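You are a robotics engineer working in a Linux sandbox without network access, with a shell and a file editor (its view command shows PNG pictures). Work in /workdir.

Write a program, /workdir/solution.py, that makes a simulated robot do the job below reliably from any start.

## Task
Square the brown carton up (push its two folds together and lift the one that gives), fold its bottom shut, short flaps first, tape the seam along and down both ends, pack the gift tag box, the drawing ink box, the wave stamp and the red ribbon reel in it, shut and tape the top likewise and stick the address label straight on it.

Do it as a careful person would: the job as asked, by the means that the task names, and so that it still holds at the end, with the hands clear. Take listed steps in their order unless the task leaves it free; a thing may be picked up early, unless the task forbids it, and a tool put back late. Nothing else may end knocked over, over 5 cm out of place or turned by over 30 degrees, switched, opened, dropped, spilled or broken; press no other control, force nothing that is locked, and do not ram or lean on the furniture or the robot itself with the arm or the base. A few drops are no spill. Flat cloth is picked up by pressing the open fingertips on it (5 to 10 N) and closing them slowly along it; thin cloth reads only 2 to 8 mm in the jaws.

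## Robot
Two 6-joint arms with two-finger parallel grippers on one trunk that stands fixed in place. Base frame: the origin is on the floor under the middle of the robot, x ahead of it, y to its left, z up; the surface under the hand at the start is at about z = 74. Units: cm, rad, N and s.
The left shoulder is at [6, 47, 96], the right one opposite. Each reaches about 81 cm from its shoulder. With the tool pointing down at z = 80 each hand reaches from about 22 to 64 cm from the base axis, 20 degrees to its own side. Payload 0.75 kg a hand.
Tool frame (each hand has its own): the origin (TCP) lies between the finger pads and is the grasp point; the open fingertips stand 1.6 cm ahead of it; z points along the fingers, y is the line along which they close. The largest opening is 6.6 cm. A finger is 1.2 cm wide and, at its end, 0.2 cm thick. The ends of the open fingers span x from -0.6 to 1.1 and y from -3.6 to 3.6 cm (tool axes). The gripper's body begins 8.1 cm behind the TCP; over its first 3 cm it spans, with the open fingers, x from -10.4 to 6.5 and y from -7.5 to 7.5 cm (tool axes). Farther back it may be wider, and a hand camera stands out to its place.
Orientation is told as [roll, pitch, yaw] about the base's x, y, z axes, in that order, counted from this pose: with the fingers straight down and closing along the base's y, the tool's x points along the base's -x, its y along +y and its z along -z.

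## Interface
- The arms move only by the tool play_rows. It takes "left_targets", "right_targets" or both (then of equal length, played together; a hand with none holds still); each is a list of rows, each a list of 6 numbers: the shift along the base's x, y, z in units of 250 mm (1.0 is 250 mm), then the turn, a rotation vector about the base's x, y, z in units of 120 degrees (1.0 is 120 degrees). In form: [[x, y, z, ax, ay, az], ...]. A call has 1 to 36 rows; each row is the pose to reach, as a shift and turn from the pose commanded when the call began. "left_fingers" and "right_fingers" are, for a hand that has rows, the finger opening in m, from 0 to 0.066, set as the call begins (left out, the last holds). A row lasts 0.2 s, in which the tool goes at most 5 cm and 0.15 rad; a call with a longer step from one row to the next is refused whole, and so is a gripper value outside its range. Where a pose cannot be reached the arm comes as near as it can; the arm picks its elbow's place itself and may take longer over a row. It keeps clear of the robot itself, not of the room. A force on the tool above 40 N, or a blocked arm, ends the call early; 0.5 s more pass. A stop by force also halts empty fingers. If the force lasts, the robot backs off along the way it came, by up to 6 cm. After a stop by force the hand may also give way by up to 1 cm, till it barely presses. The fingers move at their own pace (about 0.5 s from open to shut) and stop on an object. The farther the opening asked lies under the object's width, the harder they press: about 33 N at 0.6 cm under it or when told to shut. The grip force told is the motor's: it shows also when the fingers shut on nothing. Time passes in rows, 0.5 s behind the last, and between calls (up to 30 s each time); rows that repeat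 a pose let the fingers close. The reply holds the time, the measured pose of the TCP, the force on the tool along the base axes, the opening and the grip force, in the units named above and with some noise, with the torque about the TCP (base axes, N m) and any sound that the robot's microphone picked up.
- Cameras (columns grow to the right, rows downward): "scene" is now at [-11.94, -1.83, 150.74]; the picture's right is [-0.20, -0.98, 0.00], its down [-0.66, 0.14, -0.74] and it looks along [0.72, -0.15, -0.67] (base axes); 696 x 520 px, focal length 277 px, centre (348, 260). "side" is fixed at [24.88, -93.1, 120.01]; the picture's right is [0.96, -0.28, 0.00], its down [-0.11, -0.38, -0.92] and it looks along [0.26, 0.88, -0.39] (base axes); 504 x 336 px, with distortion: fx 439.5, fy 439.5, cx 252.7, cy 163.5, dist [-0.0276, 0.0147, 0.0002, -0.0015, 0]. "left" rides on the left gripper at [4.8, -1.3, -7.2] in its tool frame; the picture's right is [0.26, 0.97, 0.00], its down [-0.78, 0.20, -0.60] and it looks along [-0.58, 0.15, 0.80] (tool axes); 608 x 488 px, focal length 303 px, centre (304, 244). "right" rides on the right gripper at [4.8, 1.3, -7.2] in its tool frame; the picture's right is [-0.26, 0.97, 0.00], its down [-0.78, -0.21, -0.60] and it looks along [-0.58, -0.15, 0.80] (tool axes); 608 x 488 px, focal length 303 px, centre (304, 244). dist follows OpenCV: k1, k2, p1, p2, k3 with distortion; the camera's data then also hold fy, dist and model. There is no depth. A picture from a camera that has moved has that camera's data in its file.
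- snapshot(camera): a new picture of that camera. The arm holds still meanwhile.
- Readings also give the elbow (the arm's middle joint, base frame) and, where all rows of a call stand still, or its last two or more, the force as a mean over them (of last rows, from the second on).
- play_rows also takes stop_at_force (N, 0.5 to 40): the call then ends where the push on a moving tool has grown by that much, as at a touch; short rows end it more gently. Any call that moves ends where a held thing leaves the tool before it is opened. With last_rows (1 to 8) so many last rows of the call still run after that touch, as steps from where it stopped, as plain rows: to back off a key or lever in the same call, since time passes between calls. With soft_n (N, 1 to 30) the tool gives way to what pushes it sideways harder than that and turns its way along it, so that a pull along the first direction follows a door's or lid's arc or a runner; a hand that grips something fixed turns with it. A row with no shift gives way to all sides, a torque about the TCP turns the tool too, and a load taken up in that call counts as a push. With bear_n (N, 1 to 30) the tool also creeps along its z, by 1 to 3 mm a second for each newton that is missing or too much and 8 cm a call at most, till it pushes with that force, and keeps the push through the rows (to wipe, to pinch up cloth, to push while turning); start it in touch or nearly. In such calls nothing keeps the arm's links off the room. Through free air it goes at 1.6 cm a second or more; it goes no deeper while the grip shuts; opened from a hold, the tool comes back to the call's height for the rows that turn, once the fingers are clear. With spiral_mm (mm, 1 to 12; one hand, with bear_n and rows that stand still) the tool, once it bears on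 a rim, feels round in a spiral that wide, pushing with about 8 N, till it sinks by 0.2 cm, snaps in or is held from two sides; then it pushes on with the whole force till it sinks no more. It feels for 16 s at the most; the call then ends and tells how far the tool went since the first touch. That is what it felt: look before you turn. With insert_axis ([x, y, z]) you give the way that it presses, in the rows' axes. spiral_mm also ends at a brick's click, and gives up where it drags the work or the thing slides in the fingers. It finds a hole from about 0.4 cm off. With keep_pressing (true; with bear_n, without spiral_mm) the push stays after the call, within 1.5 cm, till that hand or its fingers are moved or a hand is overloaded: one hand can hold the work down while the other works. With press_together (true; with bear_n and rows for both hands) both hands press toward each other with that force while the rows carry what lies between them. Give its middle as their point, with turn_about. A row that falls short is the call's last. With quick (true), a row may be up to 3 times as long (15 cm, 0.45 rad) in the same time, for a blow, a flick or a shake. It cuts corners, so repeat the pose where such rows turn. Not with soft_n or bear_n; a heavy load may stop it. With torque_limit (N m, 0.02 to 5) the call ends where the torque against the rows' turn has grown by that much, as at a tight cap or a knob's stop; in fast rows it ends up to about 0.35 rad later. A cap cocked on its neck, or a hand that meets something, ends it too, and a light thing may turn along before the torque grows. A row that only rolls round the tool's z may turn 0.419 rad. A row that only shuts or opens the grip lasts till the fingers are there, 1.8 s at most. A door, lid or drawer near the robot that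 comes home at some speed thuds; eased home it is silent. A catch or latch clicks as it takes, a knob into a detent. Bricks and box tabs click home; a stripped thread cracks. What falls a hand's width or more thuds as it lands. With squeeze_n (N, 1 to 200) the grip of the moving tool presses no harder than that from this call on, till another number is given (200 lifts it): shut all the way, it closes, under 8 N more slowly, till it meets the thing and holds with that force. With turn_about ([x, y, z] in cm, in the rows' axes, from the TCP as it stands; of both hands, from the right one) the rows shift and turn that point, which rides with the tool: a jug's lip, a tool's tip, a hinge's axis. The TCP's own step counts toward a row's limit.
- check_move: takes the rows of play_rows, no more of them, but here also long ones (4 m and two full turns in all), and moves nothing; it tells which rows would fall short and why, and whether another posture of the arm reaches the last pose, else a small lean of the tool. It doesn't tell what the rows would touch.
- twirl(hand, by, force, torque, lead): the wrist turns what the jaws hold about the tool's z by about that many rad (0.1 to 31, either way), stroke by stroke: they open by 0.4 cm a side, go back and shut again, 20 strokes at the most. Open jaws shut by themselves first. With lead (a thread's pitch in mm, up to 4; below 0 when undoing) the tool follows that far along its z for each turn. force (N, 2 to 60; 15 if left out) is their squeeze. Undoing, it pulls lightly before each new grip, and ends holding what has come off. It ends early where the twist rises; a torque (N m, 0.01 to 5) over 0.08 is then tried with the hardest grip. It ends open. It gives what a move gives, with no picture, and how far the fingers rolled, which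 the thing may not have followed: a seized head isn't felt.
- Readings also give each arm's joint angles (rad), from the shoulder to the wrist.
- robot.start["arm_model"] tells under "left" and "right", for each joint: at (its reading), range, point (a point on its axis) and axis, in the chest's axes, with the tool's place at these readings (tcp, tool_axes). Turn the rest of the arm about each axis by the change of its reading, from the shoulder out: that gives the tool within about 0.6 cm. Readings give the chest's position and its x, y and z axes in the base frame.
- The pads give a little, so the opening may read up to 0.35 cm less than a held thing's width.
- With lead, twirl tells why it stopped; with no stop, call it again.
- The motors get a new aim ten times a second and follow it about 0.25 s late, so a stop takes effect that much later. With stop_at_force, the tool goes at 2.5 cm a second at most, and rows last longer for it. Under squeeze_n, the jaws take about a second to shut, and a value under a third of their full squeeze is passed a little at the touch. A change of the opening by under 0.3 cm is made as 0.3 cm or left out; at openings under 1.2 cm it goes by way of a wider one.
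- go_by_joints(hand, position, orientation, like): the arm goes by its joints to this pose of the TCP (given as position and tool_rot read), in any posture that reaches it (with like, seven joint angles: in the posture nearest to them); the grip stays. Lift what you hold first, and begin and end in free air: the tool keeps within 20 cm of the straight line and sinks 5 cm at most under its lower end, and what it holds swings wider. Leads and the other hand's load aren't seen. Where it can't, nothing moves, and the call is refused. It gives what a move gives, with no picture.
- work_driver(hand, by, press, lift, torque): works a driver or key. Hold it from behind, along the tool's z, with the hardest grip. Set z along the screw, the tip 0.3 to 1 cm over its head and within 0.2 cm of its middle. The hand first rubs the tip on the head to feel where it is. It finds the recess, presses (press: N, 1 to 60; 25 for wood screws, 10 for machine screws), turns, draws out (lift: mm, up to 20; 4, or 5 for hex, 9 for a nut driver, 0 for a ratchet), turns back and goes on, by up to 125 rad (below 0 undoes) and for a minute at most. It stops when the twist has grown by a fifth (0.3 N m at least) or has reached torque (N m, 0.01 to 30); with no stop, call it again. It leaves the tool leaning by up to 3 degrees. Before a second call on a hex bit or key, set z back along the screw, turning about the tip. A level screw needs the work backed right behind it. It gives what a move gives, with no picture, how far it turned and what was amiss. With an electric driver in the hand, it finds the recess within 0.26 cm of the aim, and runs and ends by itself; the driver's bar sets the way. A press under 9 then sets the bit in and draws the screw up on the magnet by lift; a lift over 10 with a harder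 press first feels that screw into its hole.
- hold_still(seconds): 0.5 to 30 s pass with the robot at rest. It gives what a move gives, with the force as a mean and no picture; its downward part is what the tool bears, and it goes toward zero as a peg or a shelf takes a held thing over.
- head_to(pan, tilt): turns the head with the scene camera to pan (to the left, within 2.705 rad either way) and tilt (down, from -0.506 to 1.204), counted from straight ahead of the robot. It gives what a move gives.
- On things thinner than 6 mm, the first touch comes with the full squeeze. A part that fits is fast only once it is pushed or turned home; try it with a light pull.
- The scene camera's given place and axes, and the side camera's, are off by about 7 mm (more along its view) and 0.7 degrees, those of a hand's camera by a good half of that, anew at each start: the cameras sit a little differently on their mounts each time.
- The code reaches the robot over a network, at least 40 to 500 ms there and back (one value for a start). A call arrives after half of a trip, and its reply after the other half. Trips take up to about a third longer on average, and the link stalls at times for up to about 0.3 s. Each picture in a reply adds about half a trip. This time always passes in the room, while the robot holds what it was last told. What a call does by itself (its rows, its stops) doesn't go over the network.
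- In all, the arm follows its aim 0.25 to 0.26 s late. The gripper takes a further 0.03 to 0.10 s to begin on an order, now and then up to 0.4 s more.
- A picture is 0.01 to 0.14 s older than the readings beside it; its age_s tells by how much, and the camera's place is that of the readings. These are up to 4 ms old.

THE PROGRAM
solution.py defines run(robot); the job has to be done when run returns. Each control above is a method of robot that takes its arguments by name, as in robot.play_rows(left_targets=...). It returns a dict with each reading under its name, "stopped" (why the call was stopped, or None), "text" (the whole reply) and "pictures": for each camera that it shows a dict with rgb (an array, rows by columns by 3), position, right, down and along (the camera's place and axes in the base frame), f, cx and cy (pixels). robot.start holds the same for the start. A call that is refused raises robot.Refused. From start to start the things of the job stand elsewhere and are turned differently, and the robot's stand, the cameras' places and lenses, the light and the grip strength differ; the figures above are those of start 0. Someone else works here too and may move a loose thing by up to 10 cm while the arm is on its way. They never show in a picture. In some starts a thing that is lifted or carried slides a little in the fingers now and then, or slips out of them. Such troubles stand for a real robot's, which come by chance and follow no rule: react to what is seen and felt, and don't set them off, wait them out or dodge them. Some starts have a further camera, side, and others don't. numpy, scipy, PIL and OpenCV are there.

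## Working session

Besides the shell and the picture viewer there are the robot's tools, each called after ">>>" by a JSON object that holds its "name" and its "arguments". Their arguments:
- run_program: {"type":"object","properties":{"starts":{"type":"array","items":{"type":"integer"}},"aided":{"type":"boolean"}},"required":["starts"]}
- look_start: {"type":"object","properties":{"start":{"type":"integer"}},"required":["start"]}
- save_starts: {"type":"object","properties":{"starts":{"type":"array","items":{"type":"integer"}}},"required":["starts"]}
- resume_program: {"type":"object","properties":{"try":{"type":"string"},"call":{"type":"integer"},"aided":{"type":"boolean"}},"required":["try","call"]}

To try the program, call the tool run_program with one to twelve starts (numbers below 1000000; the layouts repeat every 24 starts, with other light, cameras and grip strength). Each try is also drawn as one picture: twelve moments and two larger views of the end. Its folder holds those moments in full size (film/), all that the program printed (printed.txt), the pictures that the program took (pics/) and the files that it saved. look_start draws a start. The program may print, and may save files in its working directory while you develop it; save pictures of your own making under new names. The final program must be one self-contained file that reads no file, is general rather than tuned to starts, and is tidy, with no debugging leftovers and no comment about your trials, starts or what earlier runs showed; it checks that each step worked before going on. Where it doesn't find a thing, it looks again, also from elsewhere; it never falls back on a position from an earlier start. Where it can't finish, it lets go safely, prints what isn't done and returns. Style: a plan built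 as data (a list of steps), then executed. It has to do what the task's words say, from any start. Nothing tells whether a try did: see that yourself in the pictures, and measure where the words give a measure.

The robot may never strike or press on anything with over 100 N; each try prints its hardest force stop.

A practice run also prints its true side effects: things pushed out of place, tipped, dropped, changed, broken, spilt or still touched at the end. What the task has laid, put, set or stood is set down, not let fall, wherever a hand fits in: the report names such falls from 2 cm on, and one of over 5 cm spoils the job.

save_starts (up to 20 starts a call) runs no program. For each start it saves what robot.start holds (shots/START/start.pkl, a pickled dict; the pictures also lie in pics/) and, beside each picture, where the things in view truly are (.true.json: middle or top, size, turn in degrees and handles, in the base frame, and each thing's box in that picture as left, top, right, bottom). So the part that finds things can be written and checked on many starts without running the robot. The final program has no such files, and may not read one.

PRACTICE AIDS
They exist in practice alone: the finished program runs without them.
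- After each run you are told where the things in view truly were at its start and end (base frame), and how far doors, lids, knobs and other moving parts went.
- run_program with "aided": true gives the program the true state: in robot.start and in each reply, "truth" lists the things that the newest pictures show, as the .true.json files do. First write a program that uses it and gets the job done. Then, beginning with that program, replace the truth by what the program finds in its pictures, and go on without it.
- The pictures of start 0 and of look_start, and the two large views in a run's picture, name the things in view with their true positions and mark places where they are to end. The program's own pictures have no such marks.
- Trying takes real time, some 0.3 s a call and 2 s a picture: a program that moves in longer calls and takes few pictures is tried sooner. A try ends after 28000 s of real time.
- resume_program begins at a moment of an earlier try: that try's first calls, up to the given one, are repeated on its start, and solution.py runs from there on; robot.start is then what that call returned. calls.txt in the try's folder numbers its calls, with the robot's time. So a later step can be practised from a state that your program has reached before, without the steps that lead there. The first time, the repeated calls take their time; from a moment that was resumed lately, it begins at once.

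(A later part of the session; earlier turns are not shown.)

```bash
cd /workdir; ls; wc -l src/*.py; cat b.sh; cat src/z_plan.py
```

```text
b.sh
dev
pics
runs
shots
solution.py
src
st.sh
start0
tf.sh
tl.sh
tmp
   131 src/a_geometry.py
   338 src/b_arms.py
   287 src/c_vision.py
   105 src/d_things.py
   181 src/e_job.py
   368 src/f_handling.py
   466 src/g_carton.py
   462 src/h_tape.py
    96 src/z_plan.py
  2434 total
#!/bin/bash
# b.sh            final build;   b.sh 'python config'   dev build
cd /workdir
cat src/*.py > solution.py
if [ $# -gt 0 ]; then cat dev/harness.py >> solution.py; for a in "$@"; do if [ -f "$a" ]; then cat "$a" >> solution.py; else echo "$a" >> solution.py; fi; done; fi
python3 -c "exec(compile(open('/workdir/solution.py').read(),'solution.py','exec'))" && wc -l solution.py


# ---------------------------------------------------------------- the plan

ATTEMPTS = 4
PLAN = [
    ('find the things and calibrate the arms', calibrate),
    ('move the tape gun aside', park_gun),
    ('move the near goods aside', move_aside, ('right',)),
    ('lay the flat carton out', lay_out_carton),
    ('move the other goods aside', move_aside, HANDS),
    ('square the carton up', square_carton),
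    ('stand it on its top flaps', stand_up),
    ('fold the short bottom flaps', fold_short_flaps),
    ('fold the long bottom flaps', fold_long_flaps),
    ('tape the bottom', tape_seam),
    ('lay the tape gun aside', park_gun),
    ('check the bottom tape', check_tape, park_gun),
    ('turn the carton over', turn_over),
    ('spread its long flaps', spread_flaps),
    ('pack the gift tag box', pack, 'gift tag box', 4.7, 2.8, 25, 2),
    ('pack the drawing ink box', pack, 'drawing ink box', 0, -3.7, 0, 0),
    ('pack the wave stamp', pack, 'wave stamp', -4, 2.8, -22, 0),
    ('pack the red ribbon reel', pack, 'red ribbon reel', 0, 3.2, 0, 0),
    ('turn its ends to the hands', turn_round),
    ('fold the short top flaps', fold_short_flaps),
    ('fold the long top flaps', fold_long_flaps),
    ('tape the top', tape_seam),
    ('put the tape gun back', return_gun),
    ('check the top tape', check_tape, return_gun),
    ('slide the carton away from the label feeder', drag_box, -16, -29),
    ('take the address label', take_label),
    ('lay the label on the top', lay_label),
    ('press the label down', press_label),
    ('check the label with the hands clear', check_label),
]


def note_loss(job, hand):
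    """What a hand held has slipped out: it is to be looked for."""
    arm = job.arms[hand]
    if job.held[hand]:
        job.held[hand][0].place = None
    else:
        job.gun = vec(*(arm.pose[0] - gun_axes(job) @ job.gun_hold[0])[:2], heading_of(gun_axes(job)[:, 0]))
    arm.load = job.held[hand] = None


def recover(job):
    """Let go of the carton, bring both hands into free air and set down the goods that they hold."""
    job.stay(HANDS, 4, push=dict.fromkeys(HANDS, NONE))
    for hand, arm in job.arms.items():
        arm.bearing = NONE
        if arm.load is not None and arm.width < 1.2:
            note_loss(job, hand)
        if arm.load is None and arm.width > 0.1 and arm.squeeze > 4:
            job.grip(hand, arm.width + 1.5)
        if arm.load is None and arm.goal[0][2] < job.floor:
            job.shift(hand, UP * 2 - arm.goal[1][:, 2] * 2, speed=6)
    job.lift(HANDS, job.floor + 2)
    job.take_stock()
    for hand in HANDS:
        if job.held[hand]:
            set_down(job, hand)


def leave_off(job):
    if job.right.load is not None:
        return_gun(job)
    job.park()


def attempt(job, what, act, *arguments):
    try:
        act(job, *arguments)
        return True
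    except Exception as trouble:
        print(f'Trouble in "{what}": {trouble}')
        return False


def execute(job, plan):
    for number, step in enumerate(plan):
        for _ in range(ATTEMPTS):
            if attempt(job, *step):
                break
            any(attempt(job, 'recover', recover) for _ in range(ATTEMPTS))
        else:
            attempt(job, 'leave off', leave_off)
            print('Not done:', '; '.join(what for what, *_ in plan[number:]))
            return
    print('All steps are done.')


def run(robot):
    execute(Job(robot), PLAN)
```

```bash
cd /workdir; cat src/a_geometry.py src/b_arms.py
```

```text
"""Square up, fold, tape, pack, shut and label a carton with two arms.

Lengths are in cm and forces in N.  Headings, tilts and flap angles are in degrees, joint angles in rad.
"""
import itertools
import math
import re
from dataclasses import dataclass, field, replace

import cv2
import numpy as np
from scipy.optimize import least_squares
from scipy.spatial.transform import Rotation

# ---------------------------------------------------------------- geometry

UP = np.array([0.0, 0.0, 1.0])
NONE = np.zeros(3)
TABLE = 74.0
TOOL_DOWN = np.diag([-1.0, 1.0, -1.0])
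TIP = 1.6


class Trouble(Exception):
    """A step did not go as planned."""


def vec(*values):
    return np.array(values, float)


def norm(v):
    return float(np.linalg.norm(v))


def unit(v):
    return v / norm(v)


def sind(degrees):
    return math.sin(math.radians(degrees))


def cosd(degrees):
    return math.cos(math.radians(degrees))


def tand(degrees):
    return math.tan(math.radians(degrees))


def wrap(degrees, period=360):
    return (degrees + period / 2) % period - period / 2


def level(heading):
    """The level unit vector with this heading."""
    return vec(cosd(heading), sind(heading), 0)


def heading_of(v):
    return math.degrees(math.atan2(v[1], v[0]))


def at_height(point, z):
    return vec(point[0], point[1], z)


def rot_y(a):
    c, s = math.cos(a), math.sin(a)
    return np.array([[c, 0, s], [0, 1.0, 0], [-s, 0, c]])


def rot_z(a):
    c, s = math.cos(a), math.sin(a)
    return np.array([[c, -s, 0], [s, c, 0], [0, 0, 1.0]])


def yawed(degrees):
    return rot_z(math.radians(degrees))


def exp_rot(v):
    return cv2.Rodrigues(np.asarray(v, float))[0]


def log_rot(matrix):
    return Rotation.from_matrix(matrix).as_rotvec()


def roll_pitch_yaw(matrix):
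    yaw = math.atan2(matrix[1, 0], matrix[0, 0])
    rest = rot_z(-yaw) @ matrix
    return [math.atan2(-rest[1, 2], rest[1, 1]), math.atan2(-rest[2, 0], rest[0, 0]), yaw]


def about(axis, degrees):
    return exp_rot(axis * math.radians(degrees))


def aim(heading, tilt, roll=0.0):
    """Tool axes that lean from straight down toward a heading, then roll about the fingers."""
    return yawed(heading) @ rot_y(math.radians(180 - tilt)) @ yawed(roll)


def tip_at(point, axes):
    """The tool pose that puts the fingertips at a point."""
    return point - axes[:, 2] * TIP, axes


def shifted(pose, shift):
    return pose[0] + shift, pose[1]


def gap(a, b):
    """The distance and the angle between two poses."""
    return norm(a[0] - b[0]), math.acos(np.clip((np.sum(a[1] * b[1]) - 1) / 2, -1, 1))


def between(a, b, count):
    """Evenly spaced poses after a, up to b."""
    turn = log_rot(b[1] @ a[1].T)
    return [(a[0] + (b[0] - a[0]) * i / count, exp_rot(turn * i / count) @ a[1]) for i in range(1, count + 1)]


def cuboid(xs, ys, zs):
    return np.array([[x, y, z] for x in xs for y in ys for z in zs], float)


def drum(x, y, radius, zs, sides=20):
    return np.array([[x + radius * cosd(a), y + radius * sind(a), z] for a in np.arange(sides) * 360 / sides for z in zs])


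# ---------------------------------------------------------------- the arms

HANDS = ('left', 'right')
OTHER = {'left': 'right', 'right': 'left'}
UPPER_ARM, FOREARM, WRIST, ELBOW_BEND = 30.594, 30.0, 20.0, 0.1974
LOW_STOPS = vec(-3.054, -1.815, 0.62, -3.054, -1.832, -3.054)
HIGH_STOPS = vec(3.054, 1.2217, 3.106, 3.054, 2.199, 3.054)
TRAILING = vec(1.5, 10, 7, 3, 3, 4) / 1000
STIFFNESS = vec(86, 270, 225, 35, 75, 20) * 100
WIDEST = 6.6
HAND_HULL = np.vstack([cuboid((0,), (-3.6, 3.6), (TIP,)), cuboid((-2.2, 2.2), (-8, 8), (-6.5, -9.5)),
                       cuboid((6.5,), (-3, 3), (-7, -9)), cuboid((-10.4,), (-2.5, 2.5), (-10, -13.5)),
                       cuboid((-3, 3), (-3, 3), (-WRIST,))])


class Slipped(Trouble):
    """What the fingers held has left them."""


class Arm:
    """One arm's kinematics, its latest readings and what it has been told.

    A pose is (TCP, tool axes).  misread: what has to be added to the joints' readings; offset: how far the hand has been
    seen off besides; load: the corners of what is held; bearing: where pushes act; the last two in the tool's axes.
    """

    def __init__(self, name):
        self.name, self.sense = name, -1.0 if name == 'left' else 1.0
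        self.shoulder = vec(6, -47 * self.sense, 96)
        self.pose = self.goal = self.sent = self.joints = self.aimed = self.force = self.width = self.squeeze = None
        self.trim = self.push = self.offset = self.bearing = NONE
        self.lag = self.misread = np.zeros(6)
        self.load = None

    def read(self, reply):
        self.joints = np.delete(vec(*reply[f'{self.name}_joint angles']), 2) + self.misread
        self.pose = self.chain(self.joints)[0]
        self.force = vec(*reply[f'{self.name}_contact_force'])
        self.width, self.squeeze = reply[f'{self.name}_gripper_width'], reply[f'{self.name}_grasp_force']

    def room(self, joints):
        """The least distance from the joints' stops."""
        return float(np.minimum(joints - self.misread - LOW_STOPS, HIGH_STOPS - joints + self.misread).min())

    def as_read(self, joints):
        """The pose that the robot takes these true joint angles for."""
        return self.chain(joints - self.misread)[0]

    def rest(self):
        """Take the measured pose for the commanded one."""
        self.goal, self.sent, self.aimed = self.pose, self.as_read(self.joints), self.joints
        self.trim = self.push = NONE

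    def seen_off(self, by):
        """The hand has been seen so far from where it was thought to be; this holds till it travels elsewhere."""
        self.offset, self.shoulder = self.offset + by, self.shoulder + by
        self.pose, self.goal, self.sent = (shifted(pose, by) for pose in (self.pose, self.goal, self.sent))

    def chain(self, joints):
        """The pose, the elbow, the wrist and the axes of the six joints."""
        waist = rot_z(self.sense * joints[0])
        elbow = self.shoulder + waist @ rot_y(joints[1] + ELBOW_BEND)[:, 2] * UPPER_ARM
        forearm = waist @ rot_y(joints[1] + joints[2])
        wrist = elbow + forearm[:, 2] * FOREARM
        rolled = forearm @ rot_z(self.sense * joints[3])
        axes = rolled @ rot_y(joints[4]) @ rot_z(self.sense * joints[5])
        pins = [self.sense * UP, waist[:, 1], waist[:, 1], self.sense * forearm[:, 2], rolled[:, 1], self.sense * axes[:, 2]]
        return (wrist + axes[:, 2] * WRIST, axes), elbow, wrist, np.array(pins)

    def postures(self, pose):
        """Both sets of joint angles that give a pose, whatever the joints' stops."""
        x, y, z = pose[0] - pose[1][:, 2] * WRIST - self.shoulder
        span = math.sqrt(x * x + y * y + z * z)
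        if not 5 < span < UPPER_ARM + FOREARM - 0.01:
            return []
        waist, slope = math.atan2(y, x), math.atan2(math.hypot(x, y), z)
        upper = slope - math.acos((UPPER_ARM ** 2 + span ** 2 - FOREARM ** 2) / (2 * UPPER_ARM * span)) - ELBOW_BEND
        fore = slope + math.acos((FOREARM ** 2 + span ** 2 - UPPER_ARM ** 2) / (2 * FOREARM * span))
        m = (rot_z(waist) @ rot_y(fore)).T @ pose[1]
        bend = math.acos(min(1.0, max(-1.0, m[2, 2])))
        return [vec(self.sense * waist, upper, fore - upper, self.sense * math.atan2(k * m[1, 2], k * m[0, 2]),
                    k * bend, self.sense * math.atan2(k * m[2, 1], -k * m[2, 0])) for k in (1, -1)]

    def nearest(self, pose, joints):
        return min(self.postures(pose), key=lambda q: abs(q - joints)[3:5].sum(), default=None)

    def room_along(self, joints, path):
        """The least distance from the joints' stops and from a straight wrist along a path; below 0 if it is not possible."""
        room, last = self.room(joints), path[0]
        for pose in path[1:]:
            distance, angle = gap(last, pose)
            for part in between(last, pose, math.ceil(max(distance / 4, angle / 0.15, 1))):
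                following = self.nearest(part, joints)
                if following is None or abs(following - joints).max() > 0.9:
                    return -1.0
                joints, room = following, min(room, self.room(following), abs(following[4]) - 0.1)
            last = pose
        return room

    def posture_for(self, path):
        """The room along a path and the joint angles to begin it with."""
        options = [(self.room_along(q, path), q) for q in self.postures(path[0])]
        return max(options, key=lambda o: min(o[0], 0.25) + 0.1 * (o[1][4] > 0) * (o[0] > 0.05), default=(-1.0, None))

    def commands(self, path, push):
        """What to command so that the soft joints follow a path and press with a force: (pose, joints' state) a row."""
        lag, last, rows = self.lag, self.aimed, []
        for i, pose in enumerate(path):
            joints = self.nearest(shifted(pose, self.trim), last)
            if joints is None or self.room(joints) < min(-0.1, self.room(last) - 1e-6) or abs(joints - last).max() > 0.7:
                raise Trouble(f'the {self.name} arm cannot follow its path at {np.round(pose[0])}')
            lag, last = np.clip(lag + (joints - last) / 0.012, -1, 1), joints
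            (tcp, axes), elbow, wrist, pins = self.chain(joints)
            levers = np.cross(pins, tcp - np.array([self.shoulder, self.shoulder, elbow, wrist, wrist, wrist]))
            yielding = (levers + np.cross(pins, axes @ self.bearing)) / STIFFNESS[:, None]
            upper, fore, hand = np.diff([self.shoulder, elbow, wrist, tcp], axis=0) @ np.cross(pins[1], UP) / (30, 30, 20)
            sag = vec(0, 12 * upper + 11 * fore + 3 * hand, 6 * fore + 3 * hand, -0.55 * levers[3, 2], -0.25 * levers[4, 2], 0) / 1000
            force = self.push + (push - self.push) * min(1, (i + 1) / min(len(path), 4))
            told = np.clip(joints + TRAILING * lag - sag + yielding @ force, LOW_STOPS + self.misread - 0.01, HIGH_STOPS + self.misread + 0.01)
            rows.append((self.as_read(told), (lag, joints)))
        return rows

    def lowest(self, pose=None):
        """The height of the lowest point of hand and load."""
        tcp, axes = pose or self.pose
        return tcp[2] + (np.vstack([HAND_HULL, HAND_HULL if self.load is None else self.load]) @ axes[2]).min()

    def raised(self, pose, floor):
        """The pose lifted till hand and load clear a height, and drawn in if the arm is too short for that."""
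        tcp = pose[0] + UP * max(0.0, floor - self.lowest(pose))
        out = tcp - pose[1][:, 2] * WRIST - self.shoulder
        if tcp[2] > pose[0][2] and norm(out) > 58:
            tcp = tcp - unit(at_height(out, 0)) * (norm(out[:2]) - math.sqrt(58 ** 2 - out[2] ** 2))
        return tcp, pose[1]

    def sweep(self, first, last, floor):
        """A path that is straight in the joints but keeps above a height."""
        for count in range(2, 120):
            path = [self.chain(first + (last - first) * i / count)[0] for i in range(count + 1)]
            steps = np.array([gap(a, b) for a, b in zip(path, path[1:])]).max(0)
            if steps[0] < 4.4 and steps[1] < 0.135 and abs(last - first).max() / count < 0.2:
                break
        return [self.raised(pose, floor) for pose in path[1:]]


class Motion:
    """Moves the two arms along paths."""

    def __init__(self, robot):
        self.robot = robot
        self.left, self.right = Arm('left'), Arm('right')
        self.arms = {'left': self.left, 'right': self.right}
        self.heard = []
        self.read(robot.start)
        for arm in self.arms.values():
            arm.rest()

    def read(self, reply):
        for arm in self.arms.values():
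            arm.read(reply)
        self.heard += str(reply.get('heard') or '').replace(',', ' ').split()

    def play(self, paths, fingers=None, push=None, **options):
        """Play one path for each named hand, a pose a row."""
        count = max(map(len, paths.values()))
        paths = {hand: path + path[-1:] * (count - len(path)) for hand, path in paths.items()}
        push = {hand: (push or {}).get(hand, self.arms[hand].push) for hand in paths}
        options.update({f'{hand}_fingers': min(width, WIDEST) / 100 for hand, width in (fingers or {}).items()})
        for _ in range(8):
            paths = self._play_till_stop(paths, push, options)
            if not paths:
                return
        raise Trouble('the arm stops again and again')

    def _play_till_stop(self, paths, push, options):
        """Returns what is left of the paths after a harmless stop."""
        arms = [self.arms[hand] for hand in paths]
        rows, last = [], [arm.sent for arm in arms]
        for i, row in enumerate(zip(*(arm.commands(paths[arm.name], push[arm.name]) for arm in arms))):
            steps = np.array([gap(a, b[0]) for a, b in zip(last, row)]).max(0)
            parts = math.ceil(max(steps[0] / 4.9, steps[1] / 0.147, 1))
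            rows += [(i, poses, [state for _, state in row]) for poses in zip(*(between(a, b[0], parts) for a, b in zip(last, row)))]
            last = rows[-1][1]
        for first in range(0, len(rows), 36):
            chunk = rows[first:first + 36]
            targets = {f'{arm.name}_targets': [[*((poses[k][0] - arm.sent[0]) / 25).tolist(),
                                                *(log_rot(poses[k][1] @ arm.sent[1].T) * 1.5 / math.pi).tolist()]
                                               for _, poses, _ in chunk] for k, arm in enumerate(arms)}
            reply = self.robot.play_rows(**targets, **options)
            self.read(reply)
            short = [key for key in reply if 'out of reach' in key]
            if reply['stopped'] or short:
                for arm in arms:
                    arm.rest()
                why = reply['stopped'] or short[0]
                if 'left the tool' not in why:
                    raise Trouble(why)
                if any(arm.load is not None and (len(arms) == 1 or f'{arm.name} hand' in why) for arm in arms):
                    raise Slipped(why)
                row = int((re.findall(r'row (\d+)', why) or [1])[0])
                return {hand: path[chunk[min(row, len(chunk)) - 1][0]:] for hand, path in paths.items()}
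            for arm, pose, state in zip(arms, *chunk[-1][1:]):
                arm.goal, arm.sent, arm.push = paths[arm.name][chunk[-1][0]], pose, push[arm.name]
                arm.lag, arm.aimed = state
        return None

    def move(self, ways, speed=15.0, spin=0.6, hold=0, **options):
        """Go straight through a pose or a list of poses with each named hand, both in step."""
        ways = {hand: way if isinstance(way, list) else [way] for hand, way in ways.items()}
        paths = {hand: [self.arms[hand].goal] for hand in ways}
        for k in range(max(map(len, ways.values()))):
            ends = {hand: way[min(k, len(way) - 1)] for hand, way in ways.items()}
            distance, angle = np.array([gap(paths[hand][-1], ends[hand]) for hand in ways]).max(0)
            count = math.ceil(max(distance / speed * 5, angle / spin * 5, 1) - 1e-6)
            for hand in ways:
                paths[hand] += between(paths[hand][-1], ends[hand], count)
        self.play({hand: path[1:] + path[-1:] * hold for hand, path in paths.items()}, **options)

    def shift(self, hand, by, **options):
        self.move({hand: shifted(self.arms[hand].goal, by)}, **options)

    def stay(self, hands, rows=3, **options):
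        self.play({hand: [self.arms[hand].goal] * rows for hand in hands}, **options)

    def grip(self, hand, width, rows=4, **options):
        self.stay([hand], rows, fingers={hand: width}, **options)

    def settle(self, *hands, within=0.25, free=(1, 1, 1)):
        """Trim the command till the hands read where they are meant to be, along the base axes in which they are free."""
        for _ in range(3):
            off = [arm for arm in map(self.arms.get, hands) if norm((arm.goal[0] - arm.pose[0]) * free) > within]
            if not off:
                return
            for arm in off:
                arm.trim = arm.trim + 0.8 * np.clip(arm.goal[0] - arm.pose[0], -1.5, 1.5) * free
            self.stay([arm.name for arm in off], 2)

    def descend(self, hand, pose):
        """Go down to a pose step by step; False, and up again, if something is in the way."""
        arm = self.arms[hand]
        first = arm.goal
        for count, stage in enumerate(between(first, pose, math.ceil(gap(first, pose)[0]))):
            step, before = arm.goal[0][2] - stage[0][2], arm.pose[0][2]
            self.move({hand: stage}, speed=6)
            behind = arm.pose[0][2] - stage[0][2]
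            if count == 0:
                arm.trim = arm.trim - UP * np.clip(behind - 0.15, 0, 0.6)
            elif before - arm.pose[0][2] < 0.4 * step and behind > 0.85:
                self.move({hand: first})
                return False
        return True

    def lower(self, hand, pose):
        """Go down to a pose in small steps, but no farther than the hand follows."""
        arm = self.arms[hand]
        for stage in between(arm.goal, pose, math.ceil(gap(arm.goal, pose)[0] / 0.6)):
            before = arm.pose[0][2]
            self.move({hand: stage}, speed=3, hold=1)
            if before - arm.pose[0][2] < 0.2 and arm.pose[0][2] - stage[0][2] > 0.4:
                return False
        return True

    def feel(self, poses):
        """Lower each hand from above its pose in small steps till it sinks no more; returns how far above the pose it is then."""
        depth = dict.fromkeys(poses, -0.9)
        self.move({hand: shifted(pose, UP * 0.9) for hand, pose in poses.items()}, speed=4, hold=1)
        sinking = list(poses)
        while sinking:
            before = {hand: self.arms[hand].pose[0][2] for hand in sinking}
            for hand in sinking:
                depth[hand] += 0.45
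            self.move({hand: shifted(poses[hand], -UP * depth[hand]) for hand in sinking}, speed=2.5, hold=1)
            sinking = [hand for hand in sinking if before[hand] - self.arms[hand].pose[0][2] > 0.15
                       or self.arms[hand].pose[0][2] - self.arms[hand].goal[0][2] < 0.1]
            if max(depth.values()) > 2.6:
                raise Trouble('nothing is felt under the fingers')
        log('felt', *[f'{h} {depth[h]:.1f} {self.arms[h].pose[0][2] - poses[h][0][2]:.2f}' for h in poses])
        return {hand: self.arms[hand].pose[0][2] - pose[0][2] for hand, pose in poses.items()}

    def press(self, poses, force):
        """Feel for what lies under each hand at its pose and press on it."""
        heights = self.feel(poses)
        for hand, height in heights.items():
            self.arms[hand].seen_off(-UP * height)
        self.move(poses, speed=3, hold=1, push=dict.fromkeys(poses, -UP * force))
        return heights

    def by_joints(self, arm, pose, like):
        joints = arm.nearest(pose, like)
        if joints is None:
            raise Trouble(f'the {arm.name} hand cannot reach {np.round(pose[0])}')
        sent = arm.as_read(joints)
        reply = self.robot.go_by_joints(hand=arm.name, position=(sent[0] - arm.offset).tolist(), orientation=roll_pitch_yaw(sent[1] @ TOOL_DOWN),
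                                        like=np.insert(joints - arm.misread, 2, 0).tolist())
        self.read(reply)
        arm.rest()
        if reply['stopped']:
            raise Trouble(reply['stopped'])
        arm.goal, arm.sent, arm.aimed = pose, sent, arm.nearest(pose, arm.joints)

    def take_stock(self):
        """Make sure of what both arms are told, by a small move to a stated pose."""
        for arm in self.arms.values():
            self.by_joints(arm, arm.raised(arm.pose, arm.lowest() + 1), arm.joints)

    def lift(self, hands, floor, push=None):
        """Ease off and rise till these hands clear a height."""
        arms = [self.arms[hand] for hand in hands]
        ups = {arm.name: arm.raised(arm.goal, floor) for arm in arms}
        push = {hand: (push or {}).get(hand, NONE) for hand in hands}
        if any(gap(ups[arm.name], arm.goal)[0] > 0.2 or norm(arm.push - push[arm.name]) > 0 for arm in arms):
            self.move(ups, speed=18, push=push)

    def travel(self, ways, floor, fingers=None, speed=15.0, push=None):
        """Up, across above a height and down to the first pose of each way, in a posture that can go on along that way."""
        ways = {hand: way if isinstance(way, list) else [way] for hand, way in ways.items()}
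        self.lift(list(ways), floor, push)
        paths = {}
        for hand, way in ways.items():
            arm = self.arms[hand]
            arm.seen_off(-arm.offset)
            arm.trim, above = NONE, arm.raised(way[0], floor)
            room, joints = arm.posture_for([above] + way)
            if room < -0.05:
                raise Trouble(f'the {hand} hand cannot reach {np.round(way[0][0])}')
            present = arm.nearest(arm.goal, arm.joints)
            if present[4] * joints[4] < 0 or min(abs(present[4]), abs(joints[4])) < 0.12:
                self.lift([hand], floor + 7, push)
                above = arm.raised(above, floor + 7)
                self.by_joints(arm, above, joints)
                paths[hand] = [above]
            else:
                paths[hand] = arm.sweep(present, joints, floor)
        self.play(paths, fingers, push)
        if any(gap(self.arms[hand].goal, way[0])[0] > 0.05 for hand, way in ways.items()):
            self.move({hand: way[0] for hand, way in ways.items()}, speed)
```

```bash
cd /workdir; cat src/e_job.py src/d_things.py
```

```text
# ---------------------------------------------------------------- looking

HEAD = dict(pan=-0.3, tilt=0.9)
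PARK = {'left': (vec(31, 27, 103), aim(-30, 15)), 'right': (vec(34, -52, 103), aim(0, 15))}
LOW_FLOOR = 83.0


def remounted(view, mount):
    """A camera's (eye, axes), shifted and turned on its mount."""
    return view[0] + view[1] @ mount[:3], view[1] @ exp_rot(np.radians(mount[3:]))


def carried(view, first, last):
    """A camera's (eye, axes) after the hand that bears it has gone from one pose to another."""
    turn = last[1] @ first[1].T
    return last[0] + turn @ (view[0] - first[0]), turn @ view[1]


class Job(Motion):
    """The robot with all that it has found out so far."""

    def __init__(self, robot):
        super().__init__(robot)
        self.table_colours = {}
        self.mounts = dict.fromkeys(('scene', *HANDS), np.zeros(6))
        self.goods, self.held = [replace(goods) for goods in GOODS], dict.fromkeys(HANDS)
        self.edge = self.label = self.gun = self.gun_home = self.gun_grip = self.gun_hold = self.tube = self.box = None
        self.floor = LOW_FLOOR

    def look(self, camera='scene'):
        picture = Picture(self.robot.snapshot(camera=camera)['pictures'][camera], self.table_colours.get(camera))
        self.table_colours[camera] = picture.table
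        picture.eye, picture.axes = remounted((picture.eye, picture.axes), self.mounts[camera])
        if camera in HANDS:
            arm = self.arms[camera]
            picture.eye, picture.axes = carried((picture.eye + arm.offset, picture.axes), arm.as_read(arm.joints), arm.pose)
            finger = np.vstack([cuboid((-0.7, 1.2), (-0.4, 0.6), (2.0,)), cuboid((-2.5, 2.6), (-1.2, 4.5), (-5,))]) + vec(0, arm.width / 2, 0)
            picture.hidden_only_by([arm.pose[0] + (finger * (1, side, 1)) @ arm.pose[1].T for side in (1, -1)])
        if self.edge:
            picture.crop(self.edge)
        return picture

    def park(self, *hands):
        hands = [hand for hand in hands or HANDS if gap(self.arms[hand].goal, PARK[hand])[0] > 1.5]
        if hands:
            self.travel({hand: PARK[hand] for hand in hands}, self.floor)


def front_edge(picture):
    """The x at which the table top begins."""
    xs, ys = np.meshgrid(np.arange(20, 46, 0.25), np.arange(-60, 15, 1.0), indexing='ij')
    top = sample(picture.paint('table'), picture.project(np.dstack([xs, ys, np.full_like(xs, TABLE)]))) > 0.5
    begins = np.array([top[i:i + 8].all(0) & ~top[i - 1] for i in range(4, len(top) - 8)])
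    votes = np.convolve(begins.sum(1), np.ones(5), 'same')
    if votes.max() < 8:
        raise Trouble("the table's edge is not to be seen")
    return float(xs[4 + votes.argmax(), 0])


def fit_goods(picture, goods, guess, reach):
    turning = goods.period > 15
    fit = locate(picture, goods.shape, guess, reach, range(0, goods.period, 15), (2, 2, 15 * turning, 0))
    return refine(picture, goods.shape, fit.values, (1, 1, 8 * turning, 0.4), slack=0.7) if picture.eye[2] < 115 else fit


def find_goods(picture, goods, guess, reach):
    fit = fit_goods(picture, goods, guess, reach)
    return fit.values if fit.good else None


def find_gun(picture, guess, reach):
    fit = locate(picture, gun_shape, np.append(guess, GUN_MIDDLE), reach, range(-45, 46, 5), (2, 2, 6, 0))
    if picture.eye[2] < 115:
        fit = refine(picture, gun_shape, fit.values, (1, 1, 4, 0.5), slack=0.8)
    return fit.values[:3] if fit.good else None


def find_label(picture, guess, reach):
    fit = locate(picture, label_shape, guess, reach, range(-45, 46, 5), (2, 2, 8, 0), on_dark=True)
    return fit.values if fit.good and fit.edges > 0.7 else None


def find_flat_carton(picture):
    fit = locate(picture, tube_shape, vec(48, -14, 0, 2, TABLE), 18, range(-50, 51, 5), (2, 2, 6, 0, 0))
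    return fit.values if fit.good else None


def views(job):
    """Pictures of the table from one place after the other."""
    job.park()
    yield job.look()
    for hand, x, y in (('left', 42, 10), ('right', 44, -50), ('right', 52, -20), ('left', 50, 20), ('right', 42, -78)):
        heading = heading_of(vec(x, y, 0) - job.arms[hand].shoulder)
        job.travel({hand: (vec(x, y, 102), aim(heading, 10))}, job.floor, {hand: WIDEST})
        yield job.look(hand)
        yield job.look()
        job.park()


def survey(job):
    job.edge = job.tube = job.gun = job.label = None
    for goods in job.goods:
        goods.place = None
    for picture in views(job):
        if job.edge is None:
            job.edge = front_edge(picture)
            picture.crop(job.edge)
        if job.tube is None:
            job.tube = find_flat_carton(picture)
        if job.gun is None:
            job.gun = find_gun(picture, vec(44, -52, 5), 16)
        if job.label is None:
            job.label = find_label(picture, vec(61, 9, 0, LABEL_HEIGHT), 12)
        for goods in job.goods:
            if goods.place is None:
                goods.place = find_goods(picture, goods, vec(48, 0, 0, TABLE), 28)
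        if all(found is not None for found in (job.tube, job.gun, job.label, *(goods.place for goods in job.goods))):
            return
    raise Trouble('not all things are to be seen')


# ---------------------------------------------------------------- calibration

# The joints read off in patterns that nearly cancel at the fingertips, and a little each by itself.
MISREADINGS = np.radians([(-1.1, 0, 0, 3.5, 0, 0), (0, 0.4, -0.6, 0, 1.7, 0), (0, 0, 0, 0, 0, 2.2), *np.eye(6)[:3] * 0.35])
# Where the hands look from: x, y, z, heading, tilt.
LOOKOUTS = {'left': [(38, 8, 99, -35, 0), (38, -3, 95, -60, 20), (46, 6, 94, -90, 32), (30, -2, 95, -20, 20)],
            'right': [(38, -28, 99, 45, -5), (32, -24, 96, 0, 15), (46, -42, 95, 90, 25), (44, -12, 95, 55, 10)]}
# The unknowns: the three cameras' mounts, the two arms' misreadings, then the shift and turn of each thing.
MOUNT, MISREAD, THINGS = {'scene': slice(0, 6), 'left': slice(6, 12), 'right': slice(12, 18)}, {'left': slice(18, 24), 'right': slice(24, 30)}, 30


def sight(picture, camera, parts_of, arm=None):
    """A picture, and parts as it shows them if the unknowns have given values.  arm: the one that has carried the camera there."""
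    joints, pose = (arm.joints, arm.pose) if arm else (None, None)
    ahead = [((part - picture.eye) @ picture.axes[:, 2]).min() > 3 for _, part in parts_of(np.zeros(60))]

    def shape(unknowns):
        eye, axes = remounted((picture.eye, picture.axes), unknowns[MOUNT[camera]])
        if arm:
            eye, axes = carried((eye, axes), pose, arm.chain(joints + unknowns[MISREAD[camera]] @ MISREADINGS)[0])
        return [(names, picture.eye + (part - eye) @ axes @ picture.axes.T) for names, part in itertools.compress(parts_of(unknowns), ahead)]
    return picture, shape


def calibrate(job):
    """Find the things, and from how all cameras see them, how the joints misread and how the cameras sit."""
    job.robot.head_to(**HEAD)
    job.take_stock()
    survey(job)
    things = [(tube_shape, job.tube), (label_shape, job.label)] + [(goods.shape, goods.place) for goods in job.goods]

    def table_top(unknowns):
        return [part for (shape, place), by in zip(things, unknowns[THINGS:].reshape(-1, 3)) for part in shape(np.append(place[:3] + by, place[3:]))]

    job.park()
    sights = [sight(job.look(), 'scene', table_top)]
    for hand, arm in job.arms.items():
        for x, y, z, heading, tilt in LOOKOUTS[hand]:
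            job.travel({hand: (vec(x, y, z), aim(heading, tilt))}, LOW_FLOOR + 5, {hand: WIDEST})
            job.stay([hand], 1)
            picture = job.look(hand)
            sights.append(sight(picture, hand, table_top, arm))
        fingers = fingertip_parts(arm.pose, arm.width)
        sights.append(sight(picture, hand, lambda _, parts=fingers: parts))
        job.park()
    spread = np.r_[0.5, 0.5, 1, 0.5, 0.5, 0.5, np.tile((0.3, 0.3, 0.5, 0.3, 0.3, 0.3), 2), np.ones(12), np.tile((3, 3, 5), len(things))]
    unknowns, shares = adjust(sights, 0 * spread, spread, (8, 6, 5, 4, 3, 2, 1.2, 0.7, 0.4, 0.2))
    for camera in job.mounts:
        job.mounts[camera] = job.mounts[camera] + unknowns[MOUNT[camera]]
    for hand, arm in job.arms.items():
        change = unknowns[MISREAD[hand]] @ MISREADINGS
        arm.misread, arm.joints = arm.misread + change, arm.joints + change
        arm.pose = arm.chain(arm.joints)[0]
    job.take_stock()
    log('calib', *[np.degrees(arm.misread) for arm in job.arms.values()], [round(edges * 100) for edges, _ in shares])
    if np.median([edges for edges, _ in shares]) < 0.6:
        raise Trouble('the pictures do not agree')
    survey(job)

# ---------------------------------------------------------------- the things of the job

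LENGTH, WIDTH, BOARD, FLAP = 20.0, 14.0, 0.35, 7.05
LONG_HINGE, SHORT_HINGE = 5.07, 4.68
LABEL_HEIGHT = 81.5


@dataclass(eq=False)
class Goods:
    """A thing to pack.  lies: (length, width, height) and paints for each way that it can lie, the usual one first.
    place: x, y, heading of its length and height of its foot, or None while it is not known to be on the table."""
    name: str
    lies: tuple
    is_round: bool = False
    lie: int = 0
    place: np.ndarray = None

    @property
    def size(self):
        return self.lies[self.lie][0]

    @property
    def period(self):
        """The least turn after which it looks the same."""
        return 180 if self.size[0] != self.size[1] else 15 if self.is_round else 90

    @property
    def depth(self):
        """How far below its top the fingertips take it."""
        return min(2.4, self.size[2] * 0.64)

    def shape(self, values):
        """Parameters: the place."""
        a, b, c = self.size
        if not self.is_round:
            body = cuboid((-a / 2, a / 2), (-b / 2, b / 2), (0, c))
        else:
            body = drum(0, 0, a / 2, (0, c)) if a == b else drum(0, c / 2, a / 2, (-b / 2, b / 2))[:, [0, 2, 1]]
        return [(self.lies[self.lie][1], placed(body, values, values[3]))]


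GOODS = (Goods('gift tag box', (((9.0, 5.2, 3.0), 'teal white'), ((9.0, 3.0, 5.2), 'teal white'), ((5.2, 3.0, 9.0), 'teal white'))),
         Goods('drawing ink box', (((4.2, 4.2, 5.5), 'yellow navy'), ((5.5, 4.2, 4.2), 'yellow navy'))),
         Goods('wave stamp', (((6.4, 4.0, 2.7), 'cream card'), ((6.4, 2.7, 4.0), 'card rubber cream'), ((4.0, 2.7, 6.4), 'card rubber cream'),
                              ((6.4, 4.0, 2.7), 'rubber card cream'))),
         Goods('red ribbon reel', (((5.2, 5.2, 2.4), 'red white'), ((5.2, 2.4, 5.2), 'red white')), is_round=True))


def placed(points, values, z=0.0):
    return points @ yawed(values[2]).T + vec(values[0], values[1], z)


def label_shape(values):
    """Parameters: x, y, heading of the long side, height."""
    return [('white', placed(cuboid((-5.7, 5.7), (-3.8, 3.8), (0,)), values, values[3]))]


GUN_PARTS = [('blue', cuboid((-6.55, 6.55), (-1.05, 1.05), (-1.4, 1.4))), ('tape blue', drum(12.45, 2.7, 5.3, (-2.5, 2.5))),
             ('blue navy', drum(12.45, 2.7, 3.6, (2.5,)))]
GUN_MIDDLE = TABLE + 2.9


def gun_shape(values):
    """The tape gun on its side.  Parameters: x, y, heading and height of the handle."""
    return [(names, placed(part, values, values[3])) for names, part in GUN_PARTS]


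FINGERTIP = np.vstack([cuboid((-0.3, 0.85), (0, 0.2), (TIP,)), cuboid((-0.65, 1.55), (0, 1.26), (-1.5,))])


def fingertip_parts(pose, width):
    return [('robot', pose[0] + ((FINGERTIP + vec(0, width / 2, 0)) * (1, side, 1)) @ pose[1].T) for side in (1, -1)]


def panel(a, b, across, outward):
    return np.array([p + q + r for p in (a, b) for q in (NONE, across) for r in (NONE, outward * BOARD)])


def tube_shape(values):
    """The carton on its side.  Parameters: x, y of the lower wall, heading of the flaps, angle of the side walls, height."""
    lean = vec(0, -cosd(values[3]), sind(values[3])) * WIDTH + UP * 0.1
    left, right = vec(0, LENGTH / 2, BOARD), vec(0, -LENGTH / 2, BOARD)
    outward = np.cross(lean, vec(1, 0, 0)) / WIDTH
    walls = [(left, right, -UP, LONG_HINGE), (left + lean, right + lean, UP, LONG_HINGE),
             (left, left + lean, outward, SHORT_HINGE), (right, right + lean, -outward, SHORT_HINGE)]
    return [('card', placed(panel(a - vec(hinge + FLAP, 0, 0), b - vec(hinge + FLAP, 0, 0), vec(2 * (hinge + FLAP), 0, 0), n), values, values[4]))
            for a, b, n, hinge in walls]


def box_shape(middle_height):
    """The standing carton.  Parameters: x, y, heading of its length, skew, then how far the upper flaps
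    are folded in: left and right long flap, front and back short flap."""
    def shape(values):
        along, across = vec(1, 0, 0), vec(sind(values[3]), cosd(values[3]), 0)
        sides = [(across * sign * WIDTH / 2, along * LENGTH, vec(0, sign, 0), LONG_HINGE) for sign in (1, -1)]
        sides += [(along * sign * LENGTH / 2, across * WIDTH, np.cross(across, UP) * sign, SHORT_HINGE) for sign in (1, -1)]
        parts = [panel(-along * LENGTH / 2 - across * WIDTH / 2, along * LENGTH / 2 - across * WIDTH / 2, across * WIDTH, UP)
                 + UP * (TABLE - middle_height)] if middle_height < TABLE + FLAP else []
        for (middle, span, outward, hinge), fold in zip(sides, values[4:8]):
            a, b = middle - span / 2 + UP * hinge, middle + span / 2 + UP * hinge
            parts.append(panel(a, b, UP * (TABLE - middle_height - hinge), outward))
            parts.append(panel(a, b, (UP * cosd(fold) - outward * sind(fold)) * FLAP, outward * cosd(fold) + UP * sind(fold)))
        return [('card', placed(part, values, middle_height)) for part in parts]
    return shape
```

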